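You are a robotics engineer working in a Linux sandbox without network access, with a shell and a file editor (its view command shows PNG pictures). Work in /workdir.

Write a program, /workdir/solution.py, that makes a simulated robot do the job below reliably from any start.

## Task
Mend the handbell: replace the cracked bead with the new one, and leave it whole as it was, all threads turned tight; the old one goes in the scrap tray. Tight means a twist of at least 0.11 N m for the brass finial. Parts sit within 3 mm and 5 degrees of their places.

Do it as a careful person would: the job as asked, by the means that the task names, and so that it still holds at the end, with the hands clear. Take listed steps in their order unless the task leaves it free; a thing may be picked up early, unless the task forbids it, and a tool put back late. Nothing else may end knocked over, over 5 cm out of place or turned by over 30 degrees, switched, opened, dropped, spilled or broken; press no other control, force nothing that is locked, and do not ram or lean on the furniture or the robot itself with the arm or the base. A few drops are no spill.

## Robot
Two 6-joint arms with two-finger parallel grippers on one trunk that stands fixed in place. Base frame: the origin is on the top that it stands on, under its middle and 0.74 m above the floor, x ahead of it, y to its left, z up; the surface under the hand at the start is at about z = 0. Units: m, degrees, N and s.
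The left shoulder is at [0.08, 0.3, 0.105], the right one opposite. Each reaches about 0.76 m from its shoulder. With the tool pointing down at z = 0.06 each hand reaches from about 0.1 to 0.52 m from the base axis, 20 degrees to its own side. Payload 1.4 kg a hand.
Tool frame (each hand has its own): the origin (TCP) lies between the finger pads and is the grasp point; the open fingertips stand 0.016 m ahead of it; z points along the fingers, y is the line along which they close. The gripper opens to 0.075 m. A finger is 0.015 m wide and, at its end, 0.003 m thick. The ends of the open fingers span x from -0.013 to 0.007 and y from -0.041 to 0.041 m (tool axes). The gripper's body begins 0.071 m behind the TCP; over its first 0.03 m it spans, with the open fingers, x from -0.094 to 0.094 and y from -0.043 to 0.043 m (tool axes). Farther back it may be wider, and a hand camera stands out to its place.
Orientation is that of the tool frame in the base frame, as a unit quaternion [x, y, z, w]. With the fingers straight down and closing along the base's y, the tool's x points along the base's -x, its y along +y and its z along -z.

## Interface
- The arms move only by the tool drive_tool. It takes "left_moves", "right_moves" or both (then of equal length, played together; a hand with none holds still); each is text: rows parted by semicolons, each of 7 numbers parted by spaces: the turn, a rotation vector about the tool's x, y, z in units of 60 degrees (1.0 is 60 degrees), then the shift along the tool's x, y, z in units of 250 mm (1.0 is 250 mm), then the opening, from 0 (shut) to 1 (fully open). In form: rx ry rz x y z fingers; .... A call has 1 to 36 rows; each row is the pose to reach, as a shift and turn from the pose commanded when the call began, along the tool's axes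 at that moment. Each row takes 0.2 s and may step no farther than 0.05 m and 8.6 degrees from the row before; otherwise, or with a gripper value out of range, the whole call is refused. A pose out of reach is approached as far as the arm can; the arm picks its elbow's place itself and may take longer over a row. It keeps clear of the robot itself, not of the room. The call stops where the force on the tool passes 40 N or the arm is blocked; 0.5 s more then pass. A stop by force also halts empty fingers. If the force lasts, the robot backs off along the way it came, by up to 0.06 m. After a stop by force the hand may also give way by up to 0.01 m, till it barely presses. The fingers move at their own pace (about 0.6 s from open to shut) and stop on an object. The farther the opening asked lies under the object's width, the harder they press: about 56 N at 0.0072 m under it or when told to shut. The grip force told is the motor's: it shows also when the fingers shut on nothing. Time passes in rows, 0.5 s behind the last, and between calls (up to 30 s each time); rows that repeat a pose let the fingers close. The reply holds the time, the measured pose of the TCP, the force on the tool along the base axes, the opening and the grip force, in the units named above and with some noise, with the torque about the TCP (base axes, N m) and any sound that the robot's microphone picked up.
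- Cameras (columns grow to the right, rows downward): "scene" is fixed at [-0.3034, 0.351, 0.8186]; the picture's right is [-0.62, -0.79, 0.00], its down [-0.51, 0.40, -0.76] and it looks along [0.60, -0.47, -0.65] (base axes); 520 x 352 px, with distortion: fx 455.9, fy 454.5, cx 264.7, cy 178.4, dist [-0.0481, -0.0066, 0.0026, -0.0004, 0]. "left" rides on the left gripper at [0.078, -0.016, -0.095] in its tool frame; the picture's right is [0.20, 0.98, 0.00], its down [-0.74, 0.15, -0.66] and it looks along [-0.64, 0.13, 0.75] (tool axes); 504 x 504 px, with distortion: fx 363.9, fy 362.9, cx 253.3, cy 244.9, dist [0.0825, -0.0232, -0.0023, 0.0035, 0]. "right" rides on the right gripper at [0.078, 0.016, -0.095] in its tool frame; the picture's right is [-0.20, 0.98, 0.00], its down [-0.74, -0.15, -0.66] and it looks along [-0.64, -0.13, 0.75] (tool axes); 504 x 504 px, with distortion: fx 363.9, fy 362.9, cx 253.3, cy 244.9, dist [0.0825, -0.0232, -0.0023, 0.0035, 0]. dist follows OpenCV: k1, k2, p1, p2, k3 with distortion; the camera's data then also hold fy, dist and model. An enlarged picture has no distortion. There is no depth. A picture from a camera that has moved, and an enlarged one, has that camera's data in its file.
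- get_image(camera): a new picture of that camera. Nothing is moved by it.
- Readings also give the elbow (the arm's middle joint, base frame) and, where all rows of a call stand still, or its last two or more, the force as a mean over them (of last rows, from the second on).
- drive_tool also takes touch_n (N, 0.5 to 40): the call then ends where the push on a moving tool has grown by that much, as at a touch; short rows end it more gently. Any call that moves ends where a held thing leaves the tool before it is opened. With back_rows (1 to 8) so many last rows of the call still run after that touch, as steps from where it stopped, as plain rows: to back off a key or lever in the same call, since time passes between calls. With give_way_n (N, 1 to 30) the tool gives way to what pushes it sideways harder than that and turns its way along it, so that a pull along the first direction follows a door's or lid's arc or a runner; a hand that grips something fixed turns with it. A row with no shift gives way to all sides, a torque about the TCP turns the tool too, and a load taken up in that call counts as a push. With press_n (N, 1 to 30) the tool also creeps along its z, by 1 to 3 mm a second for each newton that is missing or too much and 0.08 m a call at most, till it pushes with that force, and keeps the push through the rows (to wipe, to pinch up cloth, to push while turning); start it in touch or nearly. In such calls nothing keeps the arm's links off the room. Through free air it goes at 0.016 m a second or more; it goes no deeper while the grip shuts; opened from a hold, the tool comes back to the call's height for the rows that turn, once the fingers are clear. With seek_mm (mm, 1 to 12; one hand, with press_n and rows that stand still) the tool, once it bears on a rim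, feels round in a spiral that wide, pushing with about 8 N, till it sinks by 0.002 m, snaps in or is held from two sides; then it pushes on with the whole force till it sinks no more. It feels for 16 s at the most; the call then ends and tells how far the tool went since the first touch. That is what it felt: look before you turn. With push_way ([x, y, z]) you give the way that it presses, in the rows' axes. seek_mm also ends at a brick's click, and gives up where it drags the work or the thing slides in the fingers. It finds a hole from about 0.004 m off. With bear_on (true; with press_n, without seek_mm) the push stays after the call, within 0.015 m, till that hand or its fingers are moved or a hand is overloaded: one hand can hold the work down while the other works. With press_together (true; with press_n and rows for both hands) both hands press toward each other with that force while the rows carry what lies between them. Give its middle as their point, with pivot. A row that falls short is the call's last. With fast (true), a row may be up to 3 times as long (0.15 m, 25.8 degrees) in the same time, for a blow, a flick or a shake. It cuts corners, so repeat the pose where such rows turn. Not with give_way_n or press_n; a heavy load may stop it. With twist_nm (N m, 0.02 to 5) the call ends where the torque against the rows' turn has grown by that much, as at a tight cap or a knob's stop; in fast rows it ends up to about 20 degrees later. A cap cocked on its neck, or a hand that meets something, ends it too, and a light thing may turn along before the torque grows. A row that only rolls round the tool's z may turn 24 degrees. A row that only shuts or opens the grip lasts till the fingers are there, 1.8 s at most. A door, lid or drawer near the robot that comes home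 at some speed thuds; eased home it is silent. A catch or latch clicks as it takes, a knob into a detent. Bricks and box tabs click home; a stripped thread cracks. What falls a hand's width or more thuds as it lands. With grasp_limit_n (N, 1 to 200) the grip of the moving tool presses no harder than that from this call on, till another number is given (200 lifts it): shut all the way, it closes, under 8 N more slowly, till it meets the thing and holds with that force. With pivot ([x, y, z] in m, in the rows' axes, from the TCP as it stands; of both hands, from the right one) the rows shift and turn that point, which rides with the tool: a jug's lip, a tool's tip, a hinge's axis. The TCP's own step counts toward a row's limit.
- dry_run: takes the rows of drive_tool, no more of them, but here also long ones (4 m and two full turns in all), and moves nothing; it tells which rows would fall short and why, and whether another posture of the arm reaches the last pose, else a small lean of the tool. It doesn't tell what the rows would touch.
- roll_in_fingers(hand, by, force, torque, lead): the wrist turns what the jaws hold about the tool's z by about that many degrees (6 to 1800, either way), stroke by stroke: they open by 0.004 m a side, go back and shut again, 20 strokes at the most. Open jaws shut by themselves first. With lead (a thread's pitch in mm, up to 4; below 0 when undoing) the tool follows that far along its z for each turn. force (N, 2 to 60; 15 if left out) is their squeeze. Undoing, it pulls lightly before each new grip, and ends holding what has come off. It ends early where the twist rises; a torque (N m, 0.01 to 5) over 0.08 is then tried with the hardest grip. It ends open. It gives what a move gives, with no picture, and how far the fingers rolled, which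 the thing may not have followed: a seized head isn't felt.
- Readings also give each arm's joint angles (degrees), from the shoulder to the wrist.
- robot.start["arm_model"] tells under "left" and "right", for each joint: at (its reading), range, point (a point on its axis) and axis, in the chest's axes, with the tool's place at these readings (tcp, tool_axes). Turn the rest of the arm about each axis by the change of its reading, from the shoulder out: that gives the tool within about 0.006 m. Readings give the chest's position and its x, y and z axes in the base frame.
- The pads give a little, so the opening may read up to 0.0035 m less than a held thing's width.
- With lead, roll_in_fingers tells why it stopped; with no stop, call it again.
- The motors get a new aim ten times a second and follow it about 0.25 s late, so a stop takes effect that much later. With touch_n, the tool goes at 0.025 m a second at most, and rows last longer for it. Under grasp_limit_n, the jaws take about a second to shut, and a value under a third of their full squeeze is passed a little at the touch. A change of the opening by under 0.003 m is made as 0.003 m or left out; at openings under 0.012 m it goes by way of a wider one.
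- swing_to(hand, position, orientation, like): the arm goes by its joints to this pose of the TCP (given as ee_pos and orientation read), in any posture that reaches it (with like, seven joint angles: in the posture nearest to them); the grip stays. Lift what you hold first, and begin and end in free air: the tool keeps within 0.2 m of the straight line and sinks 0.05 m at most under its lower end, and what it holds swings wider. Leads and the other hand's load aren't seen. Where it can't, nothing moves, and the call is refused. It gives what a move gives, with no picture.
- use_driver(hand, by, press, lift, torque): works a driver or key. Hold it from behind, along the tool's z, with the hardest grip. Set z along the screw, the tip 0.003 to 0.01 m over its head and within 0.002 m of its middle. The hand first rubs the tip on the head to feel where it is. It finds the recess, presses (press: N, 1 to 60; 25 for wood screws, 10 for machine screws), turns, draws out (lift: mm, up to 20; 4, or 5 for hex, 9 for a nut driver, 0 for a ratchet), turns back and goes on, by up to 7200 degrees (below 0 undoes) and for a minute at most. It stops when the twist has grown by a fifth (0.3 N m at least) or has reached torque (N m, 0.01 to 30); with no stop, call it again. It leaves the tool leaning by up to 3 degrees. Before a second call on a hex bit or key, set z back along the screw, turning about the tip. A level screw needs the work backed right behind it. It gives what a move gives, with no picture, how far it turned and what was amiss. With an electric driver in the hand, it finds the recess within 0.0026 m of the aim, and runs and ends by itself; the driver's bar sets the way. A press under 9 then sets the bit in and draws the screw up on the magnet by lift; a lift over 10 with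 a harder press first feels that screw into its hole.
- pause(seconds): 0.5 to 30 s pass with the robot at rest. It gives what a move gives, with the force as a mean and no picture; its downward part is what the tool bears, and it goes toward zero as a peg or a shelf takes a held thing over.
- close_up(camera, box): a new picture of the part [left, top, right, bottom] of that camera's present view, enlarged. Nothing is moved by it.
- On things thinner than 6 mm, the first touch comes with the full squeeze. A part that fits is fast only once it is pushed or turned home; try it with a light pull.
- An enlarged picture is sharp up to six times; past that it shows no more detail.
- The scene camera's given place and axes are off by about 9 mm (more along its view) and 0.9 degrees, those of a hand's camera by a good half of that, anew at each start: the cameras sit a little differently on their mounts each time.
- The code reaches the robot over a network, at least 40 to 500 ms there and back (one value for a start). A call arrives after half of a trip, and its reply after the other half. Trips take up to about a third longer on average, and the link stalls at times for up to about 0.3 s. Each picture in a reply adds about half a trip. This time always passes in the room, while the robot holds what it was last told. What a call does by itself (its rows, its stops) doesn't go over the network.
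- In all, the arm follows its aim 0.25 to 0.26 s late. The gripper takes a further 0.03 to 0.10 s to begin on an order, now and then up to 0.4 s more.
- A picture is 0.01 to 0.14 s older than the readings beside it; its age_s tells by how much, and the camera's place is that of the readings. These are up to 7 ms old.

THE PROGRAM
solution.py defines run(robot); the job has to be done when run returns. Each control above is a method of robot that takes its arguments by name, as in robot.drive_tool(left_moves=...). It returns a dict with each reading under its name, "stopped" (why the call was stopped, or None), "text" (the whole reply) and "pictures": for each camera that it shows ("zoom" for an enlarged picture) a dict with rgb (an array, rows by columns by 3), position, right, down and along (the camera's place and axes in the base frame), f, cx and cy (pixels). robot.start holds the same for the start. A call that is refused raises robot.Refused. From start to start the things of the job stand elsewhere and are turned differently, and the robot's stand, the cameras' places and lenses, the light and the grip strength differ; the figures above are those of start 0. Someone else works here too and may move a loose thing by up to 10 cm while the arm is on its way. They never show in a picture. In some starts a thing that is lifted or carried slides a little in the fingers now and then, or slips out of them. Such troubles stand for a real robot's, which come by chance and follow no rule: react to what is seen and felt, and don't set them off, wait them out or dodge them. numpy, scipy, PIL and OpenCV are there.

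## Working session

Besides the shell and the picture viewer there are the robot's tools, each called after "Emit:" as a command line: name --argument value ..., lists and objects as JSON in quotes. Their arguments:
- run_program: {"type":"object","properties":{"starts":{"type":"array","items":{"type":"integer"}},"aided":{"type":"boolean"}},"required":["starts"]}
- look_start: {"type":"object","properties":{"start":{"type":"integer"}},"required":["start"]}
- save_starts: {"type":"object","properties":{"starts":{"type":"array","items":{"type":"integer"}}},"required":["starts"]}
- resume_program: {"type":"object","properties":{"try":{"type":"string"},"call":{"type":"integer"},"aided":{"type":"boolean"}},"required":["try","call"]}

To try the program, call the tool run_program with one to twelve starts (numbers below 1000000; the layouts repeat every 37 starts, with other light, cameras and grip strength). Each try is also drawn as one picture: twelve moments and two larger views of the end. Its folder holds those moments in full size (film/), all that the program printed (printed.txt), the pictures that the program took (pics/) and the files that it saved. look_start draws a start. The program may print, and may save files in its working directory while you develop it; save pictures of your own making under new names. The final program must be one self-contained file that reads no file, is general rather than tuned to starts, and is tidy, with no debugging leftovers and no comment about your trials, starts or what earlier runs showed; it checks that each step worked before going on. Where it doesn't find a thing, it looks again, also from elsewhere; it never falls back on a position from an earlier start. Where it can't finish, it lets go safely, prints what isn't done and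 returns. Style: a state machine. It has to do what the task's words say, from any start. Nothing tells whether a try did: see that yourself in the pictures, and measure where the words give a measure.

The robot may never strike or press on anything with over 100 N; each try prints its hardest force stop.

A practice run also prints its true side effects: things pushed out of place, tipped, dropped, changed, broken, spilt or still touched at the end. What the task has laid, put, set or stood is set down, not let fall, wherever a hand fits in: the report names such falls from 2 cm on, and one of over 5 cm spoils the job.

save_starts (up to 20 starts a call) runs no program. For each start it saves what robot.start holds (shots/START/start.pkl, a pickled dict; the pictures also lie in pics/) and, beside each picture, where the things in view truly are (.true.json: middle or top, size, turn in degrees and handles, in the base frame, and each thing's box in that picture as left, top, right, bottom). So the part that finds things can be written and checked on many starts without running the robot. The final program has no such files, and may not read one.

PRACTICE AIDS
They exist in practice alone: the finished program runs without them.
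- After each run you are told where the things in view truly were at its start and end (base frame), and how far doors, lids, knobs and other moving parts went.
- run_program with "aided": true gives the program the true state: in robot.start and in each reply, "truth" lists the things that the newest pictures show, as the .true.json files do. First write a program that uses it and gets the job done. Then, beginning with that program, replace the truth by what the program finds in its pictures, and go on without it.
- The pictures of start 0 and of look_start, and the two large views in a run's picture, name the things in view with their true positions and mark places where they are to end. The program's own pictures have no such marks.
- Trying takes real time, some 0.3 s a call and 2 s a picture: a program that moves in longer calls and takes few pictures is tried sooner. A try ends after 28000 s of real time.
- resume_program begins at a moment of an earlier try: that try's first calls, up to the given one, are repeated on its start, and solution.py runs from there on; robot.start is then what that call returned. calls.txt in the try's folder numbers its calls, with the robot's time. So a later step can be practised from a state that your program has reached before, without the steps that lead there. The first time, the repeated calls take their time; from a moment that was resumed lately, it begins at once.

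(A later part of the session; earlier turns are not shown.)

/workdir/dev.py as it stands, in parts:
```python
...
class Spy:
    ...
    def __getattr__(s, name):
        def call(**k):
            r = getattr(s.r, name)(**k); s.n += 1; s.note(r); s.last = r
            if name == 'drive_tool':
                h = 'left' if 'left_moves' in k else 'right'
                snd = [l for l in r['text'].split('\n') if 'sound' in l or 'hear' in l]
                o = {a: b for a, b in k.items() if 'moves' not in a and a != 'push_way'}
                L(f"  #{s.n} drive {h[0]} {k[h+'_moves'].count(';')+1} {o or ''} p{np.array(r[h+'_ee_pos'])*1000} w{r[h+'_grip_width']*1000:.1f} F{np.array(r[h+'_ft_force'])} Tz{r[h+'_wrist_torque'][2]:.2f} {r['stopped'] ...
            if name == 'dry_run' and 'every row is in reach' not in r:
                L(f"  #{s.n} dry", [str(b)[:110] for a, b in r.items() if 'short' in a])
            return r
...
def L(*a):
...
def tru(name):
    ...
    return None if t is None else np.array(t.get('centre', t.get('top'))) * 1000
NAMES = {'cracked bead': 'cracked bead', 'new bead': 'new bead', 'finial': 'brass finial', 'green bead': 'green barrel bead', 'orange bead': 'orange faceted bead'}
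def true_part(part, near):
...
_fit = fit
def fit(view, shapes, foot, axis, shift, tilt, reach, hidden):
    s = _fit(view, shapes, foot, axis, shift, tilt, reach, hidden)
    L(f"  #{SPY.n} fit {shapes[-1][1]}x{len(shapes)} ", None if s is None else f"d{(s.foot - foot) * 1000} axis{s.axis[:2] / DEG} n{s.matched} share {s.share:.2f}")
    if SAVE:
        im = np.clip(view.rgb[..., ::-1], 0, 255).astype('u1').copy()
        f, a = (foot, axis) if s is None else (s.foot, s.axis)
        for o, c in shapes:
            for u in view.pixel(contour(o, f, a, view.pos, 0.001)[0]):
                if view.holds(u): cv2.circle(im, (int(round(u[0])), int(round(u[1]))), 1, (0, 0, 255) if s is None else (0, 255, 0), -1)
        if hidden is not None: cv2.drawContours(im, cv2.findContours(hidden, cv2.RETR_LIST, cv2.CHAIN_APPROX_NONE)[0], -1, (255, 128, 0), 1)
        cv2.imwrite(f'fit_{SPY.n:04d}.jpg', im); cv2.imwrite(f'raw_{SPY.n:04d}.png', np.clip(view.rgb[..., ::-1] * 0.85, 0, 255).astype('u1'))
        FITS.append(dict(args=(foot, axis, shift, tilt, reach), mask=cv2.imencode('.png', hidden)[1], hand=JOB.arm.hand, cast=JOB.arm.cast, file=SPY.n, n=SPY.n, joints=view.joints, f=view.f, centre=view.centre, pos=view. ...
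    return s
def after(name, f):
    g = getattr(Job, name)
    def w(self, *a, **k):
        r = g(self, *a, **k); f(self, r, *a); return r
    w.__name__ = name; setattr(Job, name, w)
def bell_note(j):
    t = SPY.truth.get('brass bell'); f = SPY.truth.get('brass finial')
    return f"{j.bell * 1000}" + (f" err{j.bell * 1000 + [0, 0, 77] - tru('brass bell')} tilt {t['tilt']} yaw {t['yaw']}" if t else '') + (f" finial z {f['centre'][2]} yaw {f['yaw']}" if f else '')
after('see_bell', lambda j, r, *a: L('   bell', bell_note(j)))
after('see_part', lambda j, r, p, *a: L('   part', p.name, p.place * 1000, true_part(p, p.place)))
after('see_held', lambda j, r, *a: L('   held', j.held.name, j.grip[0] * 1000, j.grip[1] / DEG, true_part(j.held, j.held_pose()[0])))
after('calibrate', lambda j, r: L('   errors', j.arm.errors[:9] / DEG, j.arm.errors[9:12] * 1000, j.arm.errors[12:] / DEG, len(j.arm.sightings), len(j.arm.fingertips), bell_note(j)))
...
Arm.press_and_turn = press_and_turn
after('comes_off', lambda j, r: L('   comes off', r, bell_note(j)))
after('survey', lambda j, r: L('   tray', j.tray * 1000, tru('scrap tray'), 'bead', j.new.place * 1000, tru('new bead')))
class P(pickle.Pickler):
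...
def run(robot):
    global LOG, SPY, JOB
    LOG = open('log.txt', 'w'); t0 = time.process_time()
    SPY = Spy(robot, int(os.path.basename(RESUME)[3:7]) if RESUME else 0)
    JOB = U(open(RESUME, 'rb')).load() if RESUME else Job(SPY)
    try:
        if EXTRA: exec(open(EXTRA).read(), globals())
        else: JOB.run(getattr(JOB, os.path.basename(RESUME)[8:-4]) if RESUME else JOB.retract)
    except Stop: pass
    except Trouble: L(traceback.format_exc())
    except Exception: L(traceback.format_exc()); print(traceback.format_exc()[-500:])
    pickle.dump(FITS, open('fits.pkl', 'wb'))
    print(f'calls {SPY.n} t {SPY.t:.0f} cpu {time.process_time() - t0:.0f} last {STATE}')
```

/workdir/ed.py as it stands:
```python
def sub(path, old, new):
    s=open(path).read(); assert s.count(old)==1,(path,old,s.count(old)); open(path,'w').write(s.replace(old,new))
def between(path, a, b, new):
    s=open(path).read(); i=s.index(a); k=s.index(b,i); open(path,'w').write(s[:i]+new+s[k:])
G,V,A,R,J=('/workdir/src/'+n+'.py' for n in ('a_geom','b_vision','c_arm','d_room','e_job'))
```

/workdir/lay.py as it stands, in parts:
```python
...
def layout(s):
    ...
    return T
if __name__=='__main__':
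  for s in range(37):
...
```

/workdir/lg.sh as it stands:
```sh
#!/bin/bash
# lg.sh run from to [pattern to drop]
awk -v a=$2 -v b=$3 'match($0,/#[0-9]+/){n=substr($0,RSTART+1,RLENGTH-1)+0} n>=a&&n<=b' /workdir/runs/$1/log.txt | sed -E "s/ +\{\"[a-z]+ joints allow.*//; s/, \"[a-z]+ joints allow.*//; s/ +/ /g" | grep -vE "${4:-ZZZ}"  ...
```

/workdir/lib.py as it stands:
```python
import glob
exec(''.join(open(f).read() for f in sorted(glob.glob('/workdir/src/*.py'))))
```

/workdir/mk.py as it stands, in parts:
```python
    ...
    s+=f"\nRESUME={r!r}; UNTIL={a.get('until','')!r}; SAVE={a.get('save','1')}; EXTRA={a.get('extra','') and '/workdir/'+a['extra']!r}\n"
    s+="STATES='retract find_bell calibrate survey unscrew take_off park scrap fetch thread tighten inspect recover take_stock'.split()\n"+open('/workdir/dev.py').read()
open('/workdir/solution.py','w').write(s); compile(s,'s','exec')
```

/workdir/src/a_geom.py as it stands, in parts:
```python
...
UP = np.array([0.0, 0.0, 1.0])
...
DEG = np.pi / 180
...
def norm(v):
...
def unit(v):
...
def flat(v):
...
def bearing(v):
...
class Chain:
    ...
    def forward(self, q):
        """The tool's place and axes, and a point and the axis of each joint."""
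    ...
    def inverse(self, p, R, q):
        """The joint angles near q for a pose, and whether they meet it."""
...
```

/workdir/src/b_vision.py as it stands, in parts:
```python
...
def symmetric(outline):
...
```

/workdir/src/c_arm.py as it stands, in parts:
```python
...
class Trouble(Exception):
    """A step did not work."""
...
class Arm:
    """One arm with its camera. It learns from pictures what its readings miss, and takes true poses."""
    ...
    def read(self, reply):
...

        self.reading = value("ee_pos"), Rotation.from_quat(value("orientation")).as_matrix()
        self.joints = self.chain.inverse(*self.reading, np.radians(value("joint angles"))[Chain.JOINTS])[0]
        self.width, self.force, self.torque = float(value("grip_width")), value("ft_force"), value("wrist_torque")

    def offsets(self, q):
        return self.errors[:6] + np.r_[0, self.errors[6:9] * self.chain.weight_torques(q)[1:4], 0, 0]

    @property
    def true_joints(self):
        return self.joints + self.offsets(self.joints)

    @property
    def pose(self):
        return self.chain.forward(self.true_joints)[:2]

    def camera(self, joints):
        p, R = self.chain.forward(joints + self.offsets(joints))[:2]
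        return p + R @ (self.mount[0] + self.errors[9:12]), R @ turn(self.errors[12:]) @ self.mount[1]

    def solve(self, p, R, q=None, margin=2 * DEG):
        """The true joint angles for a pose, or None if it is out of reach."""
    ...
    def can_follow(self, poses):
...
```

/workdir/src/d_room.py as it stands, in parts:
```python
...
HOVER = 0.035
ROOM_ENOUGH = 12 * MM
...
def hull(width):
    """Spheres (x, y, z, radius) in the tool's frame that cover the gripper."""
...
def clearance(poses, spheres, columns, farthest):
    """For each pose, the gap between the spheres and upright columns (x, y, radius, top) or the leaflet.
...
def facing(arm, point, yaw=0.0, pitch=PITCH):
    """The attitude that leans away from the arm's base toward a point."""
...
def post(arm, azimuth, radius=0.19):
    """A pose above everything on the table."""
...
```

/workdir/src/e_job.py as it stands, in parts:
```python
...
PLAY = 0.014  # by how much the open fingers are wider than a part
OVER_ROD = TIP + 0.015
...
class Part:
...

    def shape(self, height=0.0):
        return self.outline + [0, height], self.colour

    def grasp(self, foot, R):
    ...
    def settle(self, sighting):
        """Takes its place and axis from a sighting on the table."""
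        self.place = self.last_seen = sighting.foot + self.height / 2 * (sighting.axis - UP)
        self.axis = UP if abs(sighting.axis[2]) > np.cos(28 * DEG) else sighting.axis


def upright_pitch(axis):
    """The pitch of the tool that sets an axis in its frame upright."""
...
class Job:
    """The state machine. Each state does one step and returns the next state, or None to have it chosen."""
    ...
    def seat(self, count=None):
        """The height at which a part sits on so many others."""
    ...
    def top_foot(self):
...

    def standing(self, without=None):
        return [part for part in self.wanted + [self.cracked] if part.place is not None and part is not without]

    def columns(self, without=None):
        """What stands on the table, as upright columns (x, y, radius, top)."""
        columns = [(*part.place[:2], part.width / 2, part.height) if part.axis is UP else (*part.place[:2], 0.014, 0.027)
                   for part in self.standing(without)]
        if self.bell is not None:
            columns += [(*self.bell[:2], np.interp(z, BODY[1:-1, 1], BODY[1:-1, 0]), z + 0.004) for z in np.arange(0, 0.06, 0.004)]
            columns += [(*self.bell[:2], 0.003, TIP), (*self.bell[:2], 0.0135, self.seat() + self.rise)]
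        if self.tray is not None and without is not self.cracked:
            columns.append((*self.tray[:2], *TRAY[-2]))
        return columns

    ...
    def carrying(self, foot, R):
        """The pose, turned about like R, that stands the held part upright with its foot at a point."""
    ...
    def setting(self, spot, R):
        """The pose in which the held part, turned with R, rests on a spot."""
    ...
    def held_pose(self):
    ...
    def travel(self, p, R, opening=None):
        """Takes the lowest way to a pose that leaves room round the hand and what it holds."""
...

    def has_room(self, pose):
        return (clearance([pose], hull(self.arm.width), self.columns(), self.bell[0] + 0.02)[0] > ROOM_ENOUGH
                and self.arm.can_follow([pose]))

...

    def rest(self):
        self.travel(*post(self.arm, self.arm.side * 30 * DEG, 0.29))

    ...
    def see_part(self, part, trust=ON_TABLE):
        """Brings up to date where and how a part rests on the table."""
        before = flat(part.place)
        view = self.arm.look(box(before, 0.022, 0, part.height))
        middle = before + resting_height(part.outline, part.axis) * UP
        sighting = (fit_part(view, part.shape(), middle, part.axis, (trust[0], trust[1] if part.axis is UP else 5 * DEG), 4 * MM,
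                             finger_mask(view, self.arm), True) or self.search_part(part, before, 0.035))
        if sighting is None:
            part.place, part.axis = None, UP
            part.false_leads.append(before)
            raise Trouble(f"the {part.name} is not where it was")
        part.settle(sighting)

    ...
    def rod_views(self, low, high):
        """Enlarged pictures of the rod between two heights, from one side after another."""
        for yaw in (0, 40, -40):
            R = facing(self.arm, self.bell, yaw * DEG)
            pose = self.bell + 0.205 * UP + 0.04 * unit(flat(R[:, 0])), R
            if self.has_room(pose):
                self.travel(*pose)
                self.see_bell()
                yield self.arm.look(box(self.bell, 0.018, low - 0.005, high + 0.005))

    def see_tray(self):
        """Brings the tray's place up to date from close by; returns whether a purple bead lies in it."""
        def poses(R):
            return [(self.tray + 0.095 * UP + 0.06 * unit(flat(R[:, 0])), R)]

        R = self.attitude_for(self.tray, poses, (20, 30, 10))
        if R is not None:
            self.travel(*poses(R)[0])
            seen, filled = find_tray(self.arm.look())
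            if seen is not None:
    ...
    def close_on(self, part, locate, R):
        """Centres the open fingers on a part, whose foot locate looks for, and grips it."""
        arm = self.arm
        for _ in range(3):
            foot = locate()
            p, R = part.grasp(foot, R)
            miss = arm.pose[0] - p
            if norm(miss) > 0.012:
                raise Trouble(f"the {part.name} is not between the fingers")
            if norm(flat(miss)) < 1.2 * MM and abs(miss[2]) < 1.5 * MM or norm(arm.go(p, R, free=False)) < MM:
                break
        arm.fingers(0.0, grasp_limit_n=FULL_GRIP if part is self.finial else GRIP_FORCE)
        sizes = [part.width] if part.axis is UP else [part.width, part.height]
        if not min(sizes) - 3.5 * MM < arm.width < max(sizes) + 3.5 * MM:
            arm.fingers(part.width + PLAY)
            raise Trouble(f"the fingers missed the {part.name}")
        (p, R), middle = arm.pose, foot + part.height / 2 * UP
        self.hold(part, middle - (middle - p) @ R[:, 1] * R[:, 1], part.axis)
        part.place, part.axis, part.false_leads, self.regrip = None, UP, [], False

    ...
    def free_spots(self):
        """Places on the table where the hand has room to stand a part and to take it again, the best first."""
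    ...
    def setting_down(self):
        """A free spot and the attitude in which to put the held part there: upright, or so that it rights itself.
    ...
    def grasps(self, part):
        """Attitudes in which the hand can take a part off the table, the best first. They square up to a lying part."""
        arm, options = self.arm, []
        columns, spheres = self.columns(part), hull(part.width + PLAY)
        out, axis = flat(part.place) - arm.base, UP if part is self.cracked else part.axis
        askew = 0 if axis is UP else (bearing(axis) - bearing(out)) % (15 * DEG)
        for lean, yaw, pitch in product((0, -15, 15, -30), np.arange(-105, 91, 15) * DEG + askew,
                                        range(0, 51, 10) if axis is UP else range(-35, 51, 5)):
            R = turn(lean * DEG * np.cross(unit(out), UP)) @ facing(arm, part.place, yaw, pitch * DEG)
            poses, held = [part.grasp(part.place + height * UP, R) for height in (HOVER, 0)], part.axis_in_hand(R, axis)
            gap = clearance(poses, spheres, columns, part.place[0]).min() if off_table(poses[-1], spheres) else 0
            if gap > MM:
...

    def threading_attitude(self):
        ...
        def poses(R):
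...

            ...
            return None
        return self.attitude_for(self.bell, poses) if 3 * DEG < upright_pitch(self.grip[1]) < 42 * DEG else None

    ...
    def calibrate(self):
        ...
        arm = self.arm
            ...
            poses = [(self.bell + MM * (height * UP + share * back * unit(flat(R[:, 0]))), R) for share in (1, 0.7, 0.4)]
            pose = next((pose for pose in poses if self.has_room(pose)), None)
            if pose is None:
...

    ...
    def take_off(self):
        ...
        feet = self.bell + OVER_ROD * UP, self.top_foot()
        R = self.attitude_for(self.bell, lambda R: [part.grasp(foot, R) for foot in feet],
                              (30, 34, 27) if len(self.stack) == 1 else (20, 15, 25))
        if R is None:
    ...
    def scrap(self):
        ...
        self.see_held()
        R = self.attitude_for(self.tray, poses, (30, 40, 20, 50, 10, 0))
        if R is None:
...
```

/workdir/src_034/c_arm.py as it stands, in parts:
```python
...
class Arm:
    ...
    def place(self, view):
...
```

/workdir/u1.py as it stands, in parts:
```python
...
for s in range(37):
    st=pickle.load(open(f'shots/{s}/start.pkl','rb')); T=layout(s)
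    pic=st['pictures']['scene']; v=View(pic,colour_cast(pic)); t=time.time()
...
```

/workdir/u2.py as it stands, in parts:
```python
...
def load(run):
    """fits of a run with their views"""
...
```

```bash
cd /workdir && cat > p3.py <<'E'
from ed import *
between(J,'    def has_room(','    def rest(','''    def has_room(self, poses, goal, without=None):
        """Whether the hand can take poses near a goal and keeps clear of all things there."""
        gaps = clearance(poses, hull(self.arm.width), self.columns(without), goal[0] + 0.02)
        return gaps.min() > ROOM_ENOUGH and self.arm.can_follow(poses)

    def attitude_for(self, point, suits, pitches=(20,)):
        """The plainest attitude toward a point that suits, or None."""
        attitudes = (facing(self.arm, point, yaw * DEG, pitch * DEG) for pitch in pitches for yaw in (0, -25, 25, -50, 50, -75, 75))
        return next(filter(suits, attitudes), None)

''')
sub(J,"            if self.has_room(pose):\n","            if self.has_room([pose], self.bell):\n")
sub(J,"if self.has_room(pose)), None)","if self.has_room([pose], self.bell)), None)")
sub(J,'''        def poses(R):
            return [(self.tray + 0.095 * UP + 0.06 * unit(flat(R[:, 0])), R)]

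        R = self.attitude_for(self.tray, poses, (20, 30, 10))
        if R is not None:
            self.travel(*poses(R)[0])
''','''        def pose(R):
            return self.tray + 0.095 * UP + 0.06 * unit(flat(R[:, 0])), R

        R = self.attitude_for(self.tray, lambda R: self.has_room([pose(R)], self.tray), (20, 30, 10))
        if R is not None:
            self.travel(*pose(R))
''')
sub(J,'''        def poses(R):
            return [self.carrying(self.bell + height * UP, R) for height in (OVER_ROD, self.seat())]
''','''        def suits(R):
            return self.arm.can_follow([self.carrying(self.bell + height * UP, R) for height in (OVER_ROD, self.seat())])
''')
sub(J,"self.attitude_for(self.bell, poses) if","self.attitude_for(self.bell, suits) if")
sub(J,"lambda R: [part.grasp(foot, R) for foot in feet],","lambda R: arm.can_follow([part.grasp(foot, R) for foot in feet]),")
sub(J,"self.attitude_for(self.tray, poses, (30, 40, 20, 50, 10, 0))","self.attitude_for(self.tray, lambda R: self.has_room(poses(R), self.tray, part), (30, 40, 20, 50, 10, 0))")
sub(J,'''    def shape(self, height=0.0):''','''    @property
    def lying(self):
        return self.axis[2] < 1

    def shape(self, height=0.0):''')
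sub(J,'''        self.axis = UP if abs(sighting.axis[2]) > np.cos(28 * DEG) else sighting.axis
''','''        upward = abs(sighting.axis[2]) if symmetric(self.outline) else sighting.axis[2]
        self.axis = UP if upward > np.cos(28 * DEG) else sighting.axis
''')
sub(J,"[(*part.place[:2], part.width / 2, part.height) if part.axis is UP else (*part.place[:2], 0.014, 0.027)","[(*part.place[:2], 0.014, 0.027) if part.lying else (*part.place[:2], part.width / 2, part.height)")
sub(J,"trust[1] if part.axis is UP else 5 * DEG","5 * DEG if part.lying else trust[1]")
sub(J,"[part.width] if part.axis is UP else [part.width, part.height]","[part.width, part.height] if part.lying else [part.width]")
sub(J,"askew = 0 if axis is UP else (bearing(axis) - bearing(out)) % (15 * DEG)","askew = (bearing(axis) - bearing(out)) % (15 * DEG) * part.lying")
sub(J,"range(0, 51, 10) if axis is UP else range(-35, 51, 5)","range(-35, 51, 5) if part.lying else range(0, 51, 10)")
s=open(J).read().replace('def standing(','def on_table(').replace('self.standing(','self.on_table('); open(J,'w').write(s)
sub('/workdir/dev.py',"    try:\n        if EXTRA","    for p in JOB.wanted + [JOB.cracked]:\n        for k, v in dict(axis=UP, misses=0, aim_off=0.0).items(): p.__dict__.setdefault(k, v)\n    try:\n        if EXTRA")
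sub('/workdir/dev.py','''n{s.matched} share {s.share:.2f}")''','''n{s.matched} share {s.share:.2f} {s.score:.2f}")''')
sub('/workdir/dev.py','''    s = _fit(view, shapes, foot, axis, shift, tilt, reach, hidden)
''','''    s = _fit(view, shapes, foot, axis, shift, tilt, reach, hidden)
    if abs(tilt - 10 * DEG) < 1e-9: return s
''')
sub('/workdir/dev.py','''def after(name, f):''','''_any = fit_anyhow
def fit_anyhow(view, shape, middle, shift, hidden, on_table):
    s = _any(view, shape, middle, shift, hidden, on_table)
    L(f"  #{SPY.n} anyhow", s and f"d{(s.foot + s.axis * shape[0][-1, 1] / 2 - middle) * 1000} tilt {np.degrees(np.arccos(s.axis[2])):.0f} az {bearing(s.axis) / DEG:.0f} share {s.share:.2f} {s.score:.2f}")
    return s
def after(name, f):''')
sub('/workdir/dev.py',"L('   part', p.name, p.place * 1000,","L('   part', p.name, p.place * 1000, f'lying {np.degrees(np.arccos(p.axis[2])):.0f} az {bearing(p.axis) / DEG:.0f}' * int(p.lying),")
sub('/workdir/dev.py',"j.grip[0] * 1000, j.grip[1] / DEG, true_part(j.held, j.held_pose()[0])))","j.grip[0] * 1000, f'pitch {upright_pitch(j.grip[1]) / DEG:.0f} roll {j.grip[1][1] / DEG:.0f}', true_part(j.held, j.held_pose()[0] + j.held.height / 2 * (j.held_pose()[1] - UP))))")
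sub('/workdir/dev.py',"after('comes_off'","after('learn_level', lambda j, r, p: L('   errors', j.arm.errors[:9] / DEG, j.arm.errors[9:12] * 1000, j.arm.errors[12:] / DEG))\nafter('see_tray', lambda j, r: L('   tray', r, j.tray * 1000, tru('scrap')))\nafter('comes_off'")
E
python p3.py && cat > u18.py <<'E'
from lib import *
from lay import layout
import pickle,sys,time
class Fake:
    Refused=KeyError
    def __init__(s,st): s.start=st; s.n=0
    def dry_run(s,**k): s.n+=1; return {'every row is in reach':1}
def jump(a,p,R,w=None):
    q=a.solve(p,R,None,0); assert q is not None
    a.joints=q-a.offsets(q); a.reading=a.aim=a.chain.forward(a.joints)[:2]
    if w: a.width=a.opening=w
def follow(a,poses,opening=None,free=True):
    q=a.true_joints
    for pose in poses: q=a.chain.inverse(*pose,q)[0]
    a.joints=q-a.offsets(q); a.reading=a.aim=a.chain.forward(a.joints)[:2]
    if opening is not None: a.width=a.opening=np.ravel(opening)[-1]
    return np.zeros(3)
Arm.follow=follow; Arm.fingers=lambda a,w,**k:(setattr(a,'width',w),setattr(a,'opening',w))
def setup(s):
    T=layout(s); g=lambda n:flat(np.array(T[n].get('centre',T[n].get('top'))))
    j=Job(Fake(pickle.load(open(f'shots/{s}/start.pkl','rb'))))
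    j.bell=g('brass bell' if 'brass bell' in T else 'brass finial'); j.tray=g('scrap tray' if 'scrap tray' in T else 'scrap')
    j.new.place=g('new bead') if 'new bead' in T else None
    j.arm=min(j.arms,key=lambda a:norm(j.bell-a.base)+0.03*a.side); jump(j.arm,*post(j.arm,0,0.25),0.04); return j
def desc(a,R,p): return '%+.0f/%.0f'%(((bearing(-R[:,0])-bearing(p-a.base))/DEG+180)%360-180,upright_pitch(R[2])/DEG)
if __name__=='__main__':
  for s in map(int,sys.argv[1:]) if sys.argv[1:] else range(37):
    j=setup(s); a=j.arm; out=[]; t=time.time()
    try:
        while j.stack:
            part=j.stack[-1]; foot=j.top_foot(); R=facing(a,j.bell,0,part.pitch if len(j.stack)>1 else 30*DEG)
            j.travel(*part.grasp(j.bell+OVER_ROD*UP,facing(a,j.bell)),part.width); j.stack.pop()
            j.held,j.grip=part,(R.T@(foot-part.grasp(foot,R)[0]),R.T@UP)
            if part is j.cracked: break
            spot,R=j.setting_down(); j.travel(*j.setting(spot+HOVER*UP,R)); part.place=spot; j.held=None; out.append('r%.0f d%.0f'%(norm(spot-a.base)*100,norm(spot-j.bell)*100))
        out.append('spare %d'%len(list(islice(j.free_spots(),3))))
        pose=lambda R:(j.tray+0.095*UP+0.06*unit(flat(R[:,0])),R); R=j.attitude_for(j.tray,lambda R:j.has_room([pose(R)],j.tray),(20,30,10))
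        out.append('see '+(desc(a,R,j.tray) if R is not None else 'NONE'))
        if R is not None: j.travel(*pose(R))
        poses=lambda R:[j.setting(j.tray+h*UP,R) for h in (0.045,0.004)]; R=j.attitude_for(j.tray,lambda R:j.has_room(poses(R),j.tray,j.cracked),(30,40,20,50,10,0))
        out.append('scrap '+(desc(a,R,j.tray) if R is not None else 'NONE')); j.travel(*poses(R)[0]); j.held=None
        for part in j.wanted:
            if part.place is not None:
                for k,R in enumerate(j.grasps(part)):
                    with suppress(Trouble): j.travel(*part.grasp(part.place+HOVER*UP,R),part.width+PLAY); break
                else: raise Trouble('no grasp '+part.name)
                out.append(desc(a,R,part.place)+'!'*min(k,3)); part.place=None
            j.travel(*part.grasp(j.bell+OVER_ROD*UP,facing(a,j.bell)),part.width); j.stack.append(part)
    except Exception as e: out.append('FAIL '+repr(e))
    print(s,a.hand[0],' '.join(out),'%.0fs'%(time.time()-t))
E
python u18.py
```

```text
0 r r24 d9 r30 d9 r28 d14 r34 d13 r37 d12 spare 3 see +0/20 scrap +0/30 +0/20 +0/20 +0/20 +0/20 +0/20 +0/10 4s
1 r r28 d9 r24 d11 r22 d9 r34 d12 r31 d15 spare 3 see +0/20 scrap +0/30 -15/30 +0/20 +0/20 +0/20 +0/20 +0/10 4s
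2 r r33 d10 r34 d9 r19 d10 r37 d11 r19 d12 spare 3 see +0/20 scrap +0/30 +0/20 +0/20 +0/20 +0/20 +0/20 +0/10 4s
3 r r28 d9 r24 d15 r22 d12 r30 d15 r24 d20 spare 3 see +0/20 scrap +0/30 -15/20 +0/20 +0/20 +0/20 +0/20 +0/10 4s
4 r r21 d9 r24 d9 r24 d28 r18 d16 r30 d30 spare 3 see +0/20 scrap +0/30 +15/20 +0/20 +0/20 +0/20 +0/20 +0/10 4s
5 r r28 d9 r28 d9 r24 d10 r34 d13 r22 d16 spare 3 see -25/20 scrap +0/30 +15/20 +0/20 +0/20 +0/20 +0/20 +30/10 4s
6 r r27 d9 r33 d9 r33 d14 r21 d10 r37 d15 spare 3 see +0/20 scrap +0/30 +0/20 +0/20 +0/20 +0/20 +0/20 +0/10 4s
7 r r31 d9 r22 d9 r37 d14 r19 d14 r22 d24 spare 3 see +0/20 scrap +0/30 +0/20 +0/20 +0/20 +0/20 +0/20 +0/10 4s
8 r r30 d9 r24 d14 r36 d14 r19 d9 r22 d19 spare 3 see +0/20 scrap +0/30 +0/20 +0/20 +0/20 +0/20 +0/20 +0/10 4sTraceback (most recent call last):
  File "/workdir/u18.py", line 28, in <module>
    j=setup(s); a=j.arm; out=[]; t=time.time()
  File "/workdir/u18.py", line 22, in setup
    j.bell=g('brass bell' if 'brass bell' in T else 'brass finial'); j.tray=g('scrap tray' if 'scrap tray' in T else 'scrap')
                                                                            ~^^^^^^^^^^^^^^^^^^^^^^^^^^^^^^^^^^^^^^^^^^^^^^^^
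  File "/workdir/u18.py", line 20, in <lambda>
    T=layout(s); g=lambda n:flat(np.array(T[n].get('centre',T[n].get('top'))))
                                          ~^^^
KeyError: 'scrap'
```

```bash
cd /workdir && sed -i "s/    j=setup(s); a=j.arm; out=\[\]; t=time.time()/    try: j=setup(s)\n    except KeyError as e: print(s,'unknown',e); continue\n    a=j.arm; out=[]; t=time.time()/; s/+0\/20/x/" u18.py && (python u18.py $(seq 9 22) > o1.txt & python u18.py $(seq 23 36) > o2.txt; wait; cat o1.txt o2.txt | sed 's/ +0\/20/ ./g; s/spare 3 //; s/ [0-9]*s$//')
```

```text
9 unknown 'scrap'
10 r r30 d9 r24 d10 r36 d9 r34 d13 r30 d15 see -25/20 scrap +0/30 +60/30 . . . . +0/10
11 r r25 d9 r22 d9 r25 d15 r28 d20 r19 d13 see . scrap +0/30 -15/20 . . . . +0/10
12 r r28 d9 r24 d11 r21 d9 r27 d16 r24 d19 see . scrap +0/30 . . . . . +0/10
13 r r22 d9 r21 d13 r22 d18 r20 d13 r24 d24 see . scrap +0/30 . . . . . +60/10
14 r r25 d10 r37 d10 r21 d16 r37 d17 r18 d17 see . scrap +0/30 -15/20 . . . . -30/10
15 r r30 d9 r24 d10 r36 d9 r25 d14 r33 d15 see . scrap +0/30 -15/20 . . . . +0/10
16 r r28 d9 r34 d9 r33 d14 r24 d15 r28 d16 see . scrap +0/30 . . . . . +0/10
17 r r27 d9 r24 d9 r30 d14 r24 d16 r22 d13 see . scrap +0/30 -30/20 . . . . +0/10
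18 r r30 d9 r33 d9 r24 d9 r21 d9 r37 d10 see . scrap +0/30 -15/20 . . . . +0/10
19 r r24 d9 r24 d13 r33 d15 r22 d15 r19 d9 see -25/20 scrap -25/30 +30/20 . . . . +0/10
20 r r31 d9 r34 d9 r25 d13 r37 d14 r40 d10 see . scrap +0/30 . . . . . +0/10
21 r r31 d12 r22 d17 r39 d16 r39 d17 r39 d17 see . scrap +0/30 . . . . . +0/10
22 r r33 d13 r24 d18 r16 d9 r22 d23 r39 d16 see . scrap +0/30 . . . . . +0/10
23 r r24 d9 r28 d12 r24 d16 r30 d17 r19 d10 see . scrap +0/30 -45/20 . . . . +0/10
24 r r25 d10 r24 d14 r31 d14 r19 d9 r36 d16 see . scrap +0/30 . . . . +0/10
25 r r25 d9 r34 d10 r25 d12 r37 d9 r22 d20 see . scrap +0/30 +15/20 . . . . -60/10
26 r r24 d9 r30 d12 r33 d15 r18 d9 r22 d27 see -25/20 scrap +0/30 . . . . . +0/10
27 r r24 d10 r30 d15 r24 d15 r33 d16 r28 d17 see . scrap +0/30 . . . . . +0/10
28 r r33 d9 r31 d9 r27 d9 r36 d9 r21 d10 see . scrap +0/30 -15/20 . . . . +15/10
29 r r24 d9 r30 d9 r30 d14 r34 d15 r34 d20 see -25/20 scrap +0/30 . . . . . +0/10
30 r r27 d9 r33 d12 r24 d14 r30 d15 r19 d10 see . scrap +0/30 . . . . . +0/10
31 l r28 d9 r33 d14 r21 d9 r21 d10 r22 d16 see . scrap +0/30 . . . . . +0/10
32 l r33 d9 r27 d10 r33 d14 r25 d15 r22 d11 see . scrap +0/30 . . . . . +0/10
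33 r r25 d9 r36 d16 r22 d20 r37 d16 r25 d14 see . scrap +0/30 . . . . . +0/10
34 r r24 d9 r31 d9 r22 d9 r30 d13 r24 d16 see -25/20 scrap +0/30 +30/20 . . . . +0/10
35 r r24 d11 r22 d9 r24 d15 r28 d21 r24 d21 see . scrap +0/30 -45/20 . . . . -30/10
36 r r27 d9 r33 d9 r22 d10 r31 d14 r21 d9 see . scrap +0/30 . . . . . +0/10
```

```bash
cd /workdir && python mk.py resume=039_start27:588
```

```text
/workdir/runs/039_start27/ck_0588_fetch.pkl
```

Emit:
resume_program --try "039_start27" --call 588 --aided true

```text
start 27: the program ran to its end; ended at 1258 s after 322 calls; force stops 0; side effects: none; picture: runs/041_start27/film.png
truly, at the start (base frame, m): brass bell middle [0.103, -0.133, 0.077], turned -97.0 degrees; new bead middle [0.131, -0.212, 0.012], turned -127.0 degrees; silver fluted bead middle [0.103, -0.133, 0.091], turned -97.0 degrees; green barrel bead middle [0.103, -0.133, 0.108], turned -97.0 degrees; orange faceted bead middle [0.103, -0.133, 0.128], turned -97.0 degrees; silver fluted bead middle [0.103, -0.133, 0.141], turned -97.0 degrees; brass finial middle [0.103, -0.133, 0.158], turned -97.0 degrees; cracked bead middle [0.103, -0.133, 0.074], turned -97.0 degrees; scrap top [0.29, 0.06, 0.004], turned -90.0 degrees; teal stone middle [0.32, 0.295, 0.009], turned -90.0 degrees; blue stone middle [0.32, 0.355, 0.008], turned -90.0 degrees; leaflet middle [0.453, -0.193, 0.133], turned -89.0 degrees; white stone middle [0.255, 0.295, 0.007], turned -90.0 degrees; red stone middle [0.255, 0.355, 0.009], turned -90.0 degrees; red stone middle [0.19, 0.295, 0.009], turned -90.0 degrees; white stone middle [0.19, 0.355, 0.007], turned -90.0 degrees
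truly, at the end (base frame, m): brass bell middle [0.104, -0.134, 0.077], turned -101.0 degrees; new bead middle [0.104, -0.134, 0.074], turned -77.0 degrees; silver fluted bead middle [0.104, -0.134, 0.091], turned -101.0 degrees; green barrel bead middle [0.104, -0.134, 0.108], turned -71.0 degrees; orange faceted bead middle [0.104, -0.134, 0.128], turned -107.0 degrees; silver fluted bead middle [0.104, -0.134, 0.141], turned -39.0 degrees; brass finial middle [0.104, -0.134, 0.158], turned -108.0 degrees; cracked bead middle [0.314, 0.078, 0.016], turned -93.0 degrees; scrap top [0.295, 0.059, 0.004], turned -91.0 degrees; gilt collar middle [0.283, 0.54, 0.019], turned -90.0 degrees; blue stone middle [0.32, 0.355, 0.008], turned -90.0 degrees; red stone middle [0.255, 0.355, 0.009], turned -90.0 degrees; white stone middle [0.19, 0.355, 0.007], turned -90.0 degrees; teal stone middle [0.32, 0.295, 0.009], turned -90.0 degrees; white stone middle [0.255, 0.295, 0.007], turned -90.0 degrees; leaflet middle [0.544, 0.54, 0.133], turned -90.0 degrees
#668 thread: the upper silver bead does not go on the rod
tight 0.08 [0.1, 0.16, 0.18, 0.19, 0.26, 0.25, 0.29, 0.31] grip 51.8
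rise 0.07 troubles 4
The bell is mended.
calls 910 t 1258 cpu 29 last inspect
```

```bash
cd /workdir; W=140 ./lg.sh 041_start27 588 700 "dry|drive" | head -70
```

```text
== #588 fetch t=786 held=None stack=4
 #594 fit silverx1 d[ 0.4 -0.2 0. ] axis[-0. -0.] n65 share 0.76 0.66
 #594 anyhow d[-2.5 -3. 5.1] tilt 72 az -131 share 0.89 0.91
 #598 fit silverx1 d[-2.7 2. 0. ] axis[-35.7 -41.7] n119 share 0.88 0.90
 part upper silver bead [228.5 -53.8 5. ] lying 73 az -131 err[ 0.5 -5.8 0. ] tilt 105 yaw 106.0
 #600 fit silverx1 d[-1.6 0. -0.2] axis[-35.7 -41.8] n133 share 0.98 0.96
 part upper silver bead [227. -53.8 4.9] lying 73 az -130 err[-1. -5.8 -0.1] tilt 105 yaw 106.0
 #602 fit silverx1 d[-0.3 0.5 -0.1] axis[-35.6 -41.8] n130 share 0.96 0.97
 part upper silver bead [226.7 -53.3 5. ] lying 73 az -130 err[-1.3 -5.3 -0. ] tilt 105 yaw 106.0
 #606 fit silverx1 d[-0.3 0.4 -0.4] axis[35.6 41.7] n79 share 0.82 0.87
 #606 anyhow d[ 0. 0.1 -0.2] tilt 74 az -129 share 0.84 0.88
 held upper silver bead [ 5.2 0.5 13.1] pitch 91 roll 0 err[-0.8 -4.1 -0.2] tilt 105 yaw 106.0
== #606 thread t=809 held=upper silver bead stack=4
== #606 park t=809 held=upper silver bead stack=4
 #616 fit silverx1 d[-0.1 0. -0.1] axis[-40.2 40.8] n79 share 0.81 0.86
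 #616 anyhow d[-0.1 0. -0. ] tilt 87 az 136 share 0.86 0.91
 held upper silver bead [ 5.1 0.5 13.2] pitch 91 roll 0 err[ 1.9 -6.2 0.8] tilt 89 yaw -131.0
 #622 fit silverx1 d[-0.6 4.1 -0. ] axis[ 0. -0.] n73 share 0.57 0.52
 #622 anyhow d[ 0.9 -1. 4.9] tilt 91 az 135 share 0.93 0.92
 part upper silver bead [234.6 -53.1 4.9] lying 91 az 135 err[ 0.6 -4.1 -0.1] tilt 90 yaw -134.0
== #622 fetch t=824 held=None stack=4
 #626 fit silverx1 d[-2.2 -0.2 -0.1] axis[-41. 40.] n65 share 0.65 0.65
 #626 anyhow d[1. 0.9 0. ] tilt 91 az 136 share 0.83 0.83
 part upper silver bead [233.4 -52.4 4.8] lying 91 az 136 err[-0.6 -3.4 -0.2] tilt 90 yaw -134.0
 #628 fit silverx1 d[1.3 0.3 0. ] axis[-40.7 40.4] n102 share 1.00 1.00
 part upper silver bead [234.8 -52. 4.8] lying 91 az 135 err[ 0.8 -3. -0.2] tilt 90 yaw -134.0
 #632 fit silverx1 d[ 0.1 -0.4 -0.3] axis[-40.9 40.1] n52 share 0.68 0.68
 #632 anyhow d[-0.2 -0.5 -0.2] tilt 58 az -145 share 0.36 0.53
 held upper silver bead [ 3.9 0.3 16.8] pitch 56 roll -0 err[ 0.4 -1.8 0.5] tilt 90 yaw -135.0
== #632 thread t=836 held=upper silver bead stack=4
== #632 park t=836 held=upper silver bead stack=4
 #642 fit silverx1 d[-0. -0. 0.1] axis[-1.3 15.4] n75 share 0.99 0.99
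 held upper silver bead [ 3.8 0.3 16.7] pitch 57 roll 0 err[-0.9 -7.4 -0.9] tilt 14 yaw -96.0
 #648 fit silverx1 d[-0.8 -0.5 -0. ] axis[0. 0.] n114 share 0.86 0.90
 #648 anyhow d[ 0. -0.6 0.4] tilt 1 az 105 share 0.91 0.92
 part upper silver bead [234.7 -56.8 -0. ] err[-1.3 -7.8 -0. ] tilt 0 yaw -96.0
== #648 fetch t=850 held=None stack=4
 #652 fit silverx1 d[-0.8 0.5 -0.1] axis[-0. 0.] n124 share 0.93 0.91
 part upper silver bead [233.9 -56.3 -0.1] err[-2.1 -7.3 -0.1] tilt 0 yaw -96.0
 #654 fit silverx1 d[-1.6 -0.7 -0.4] axis[0. 0.] n124 share 0.93 0.94
 part upper silver bead [232.3 -57. -0.4] err[-3.7 -8. -0.4] tilt 0 yaw -96.0
 #657 fit silverx1 d[-0.3 0.5 0.3] axis[0.1 0.3] n93 share 0.97 0.98
 held upper silver bead [ 1.4 0.5 16.5] pitch 20 roll 0 err[-2. -7.4 0.4] tilt 0 yaw -96.0
== #657 thread t=860 held=upper silver bead stack=4
 #661 fit silverx1 d[-0. 0.1 0. ] axis[-0. -0.1] n89 share 0.95 0.95
 held upper silver bead [ 1.3 0.6 16.5] pitch 20 roll 0 err[-0. -6.7 4.2] tilt 0 yaw -75.0
 #662 fit orangex6 d[ 0.6 -0.9 0.4] axis[-0. 0.] n222 share 0.97 0.97
 bell [ 105.7 -136.8 0.4] err[ 2.7 -1.8 0.4] tilt 0 yaw -99.0 finial z 0.012 yaw -115.0
 #666 fit silverx1 d[-0.2 0.4 2.6] axis[-0.2 -1.3] n63 share 0.67 0.71
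 #666 anyhow d[ 0.1 -0.6 -1. ] tilt 52 az 73 share 0.94 0.91
 held upper silver bead [ 3.9 0.7 11.6] pitch 73 roll -1 err[ 0.4 -6.8 3.4] tilt 56 yaw -55.0
 #668 fit silverx1 d[ 0. 0. -0.] axis[13.1 43.4] n74 share 0.83 0.75
 #668 anyhow d[-0. 0.1 0.1] tilt 57 az 74 share 0.92 0.92
 held upper silver bead [ 3.9 0.7 11.2] pitch 78 roll -1 err[ 1. -6.6 3.1] tilt 57 yaw -55.0
!! trouble the upper silver bead does not go on the rod
== #668 recover t=871 held=upper silver bead stack=4
== #670 thread t=874 held=upper silver bead stack=4
== #670 park t=874 held=upper silver bead stack=4
 #680 fit silverx1 d[ 0.1 0.1 -0.3] axis[-39.9 41.2] n60 share 0.69 0.77
 #680 anyhow d[-0.3 -0.1 -0.2] tilt 89 az 137 share 0.64 0.72
 held upper silver bead [ 3.8 0.5 11.5] pitch 78 roll -0 err[ 1.9 -6.1 0.2] tilt 89 yaw 43.0
 #686 fit silverx1 d[-2.2 -1.2 -0. ] axis[0. 0.] n70 share 0.56 0.61
 #686 anyhow d[-0.5 1.1 4.8] tilt 90 az 136 share 0.92 0.93
 part upper silver bead [231.2 -56.1 4.8] lying 90 az 136 err[ 1.2 -4.1 -0.2] tilt 90 yaw 44.0
== #686 fetch t=887 held=None stack=4
 #690 fit silverx1 d[-1.5 0.2 -0. ] axis[-40.3 40.7] n72 share 0.73 0.73
 #690 anyhow d[1.2 1.2 0. ] tilt 90 az 134 share 0.88 0.88
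 part upper silver bead [231. -54.6 4.8] lying 90 az 134 err[ 1. -2.6 -0.2] tilt 90 yaw 44.0
 #692 fit silverx1 d[-0.8 -0.5 -0. ] axis[-40. 41.] n98 share 1.00 1.00
 part upper silver bead [230.2 -55.1 4.8] lying 90 az 134 err[ 0.2 -3.1 -0.2] tilt 90 yaw 44.0
```

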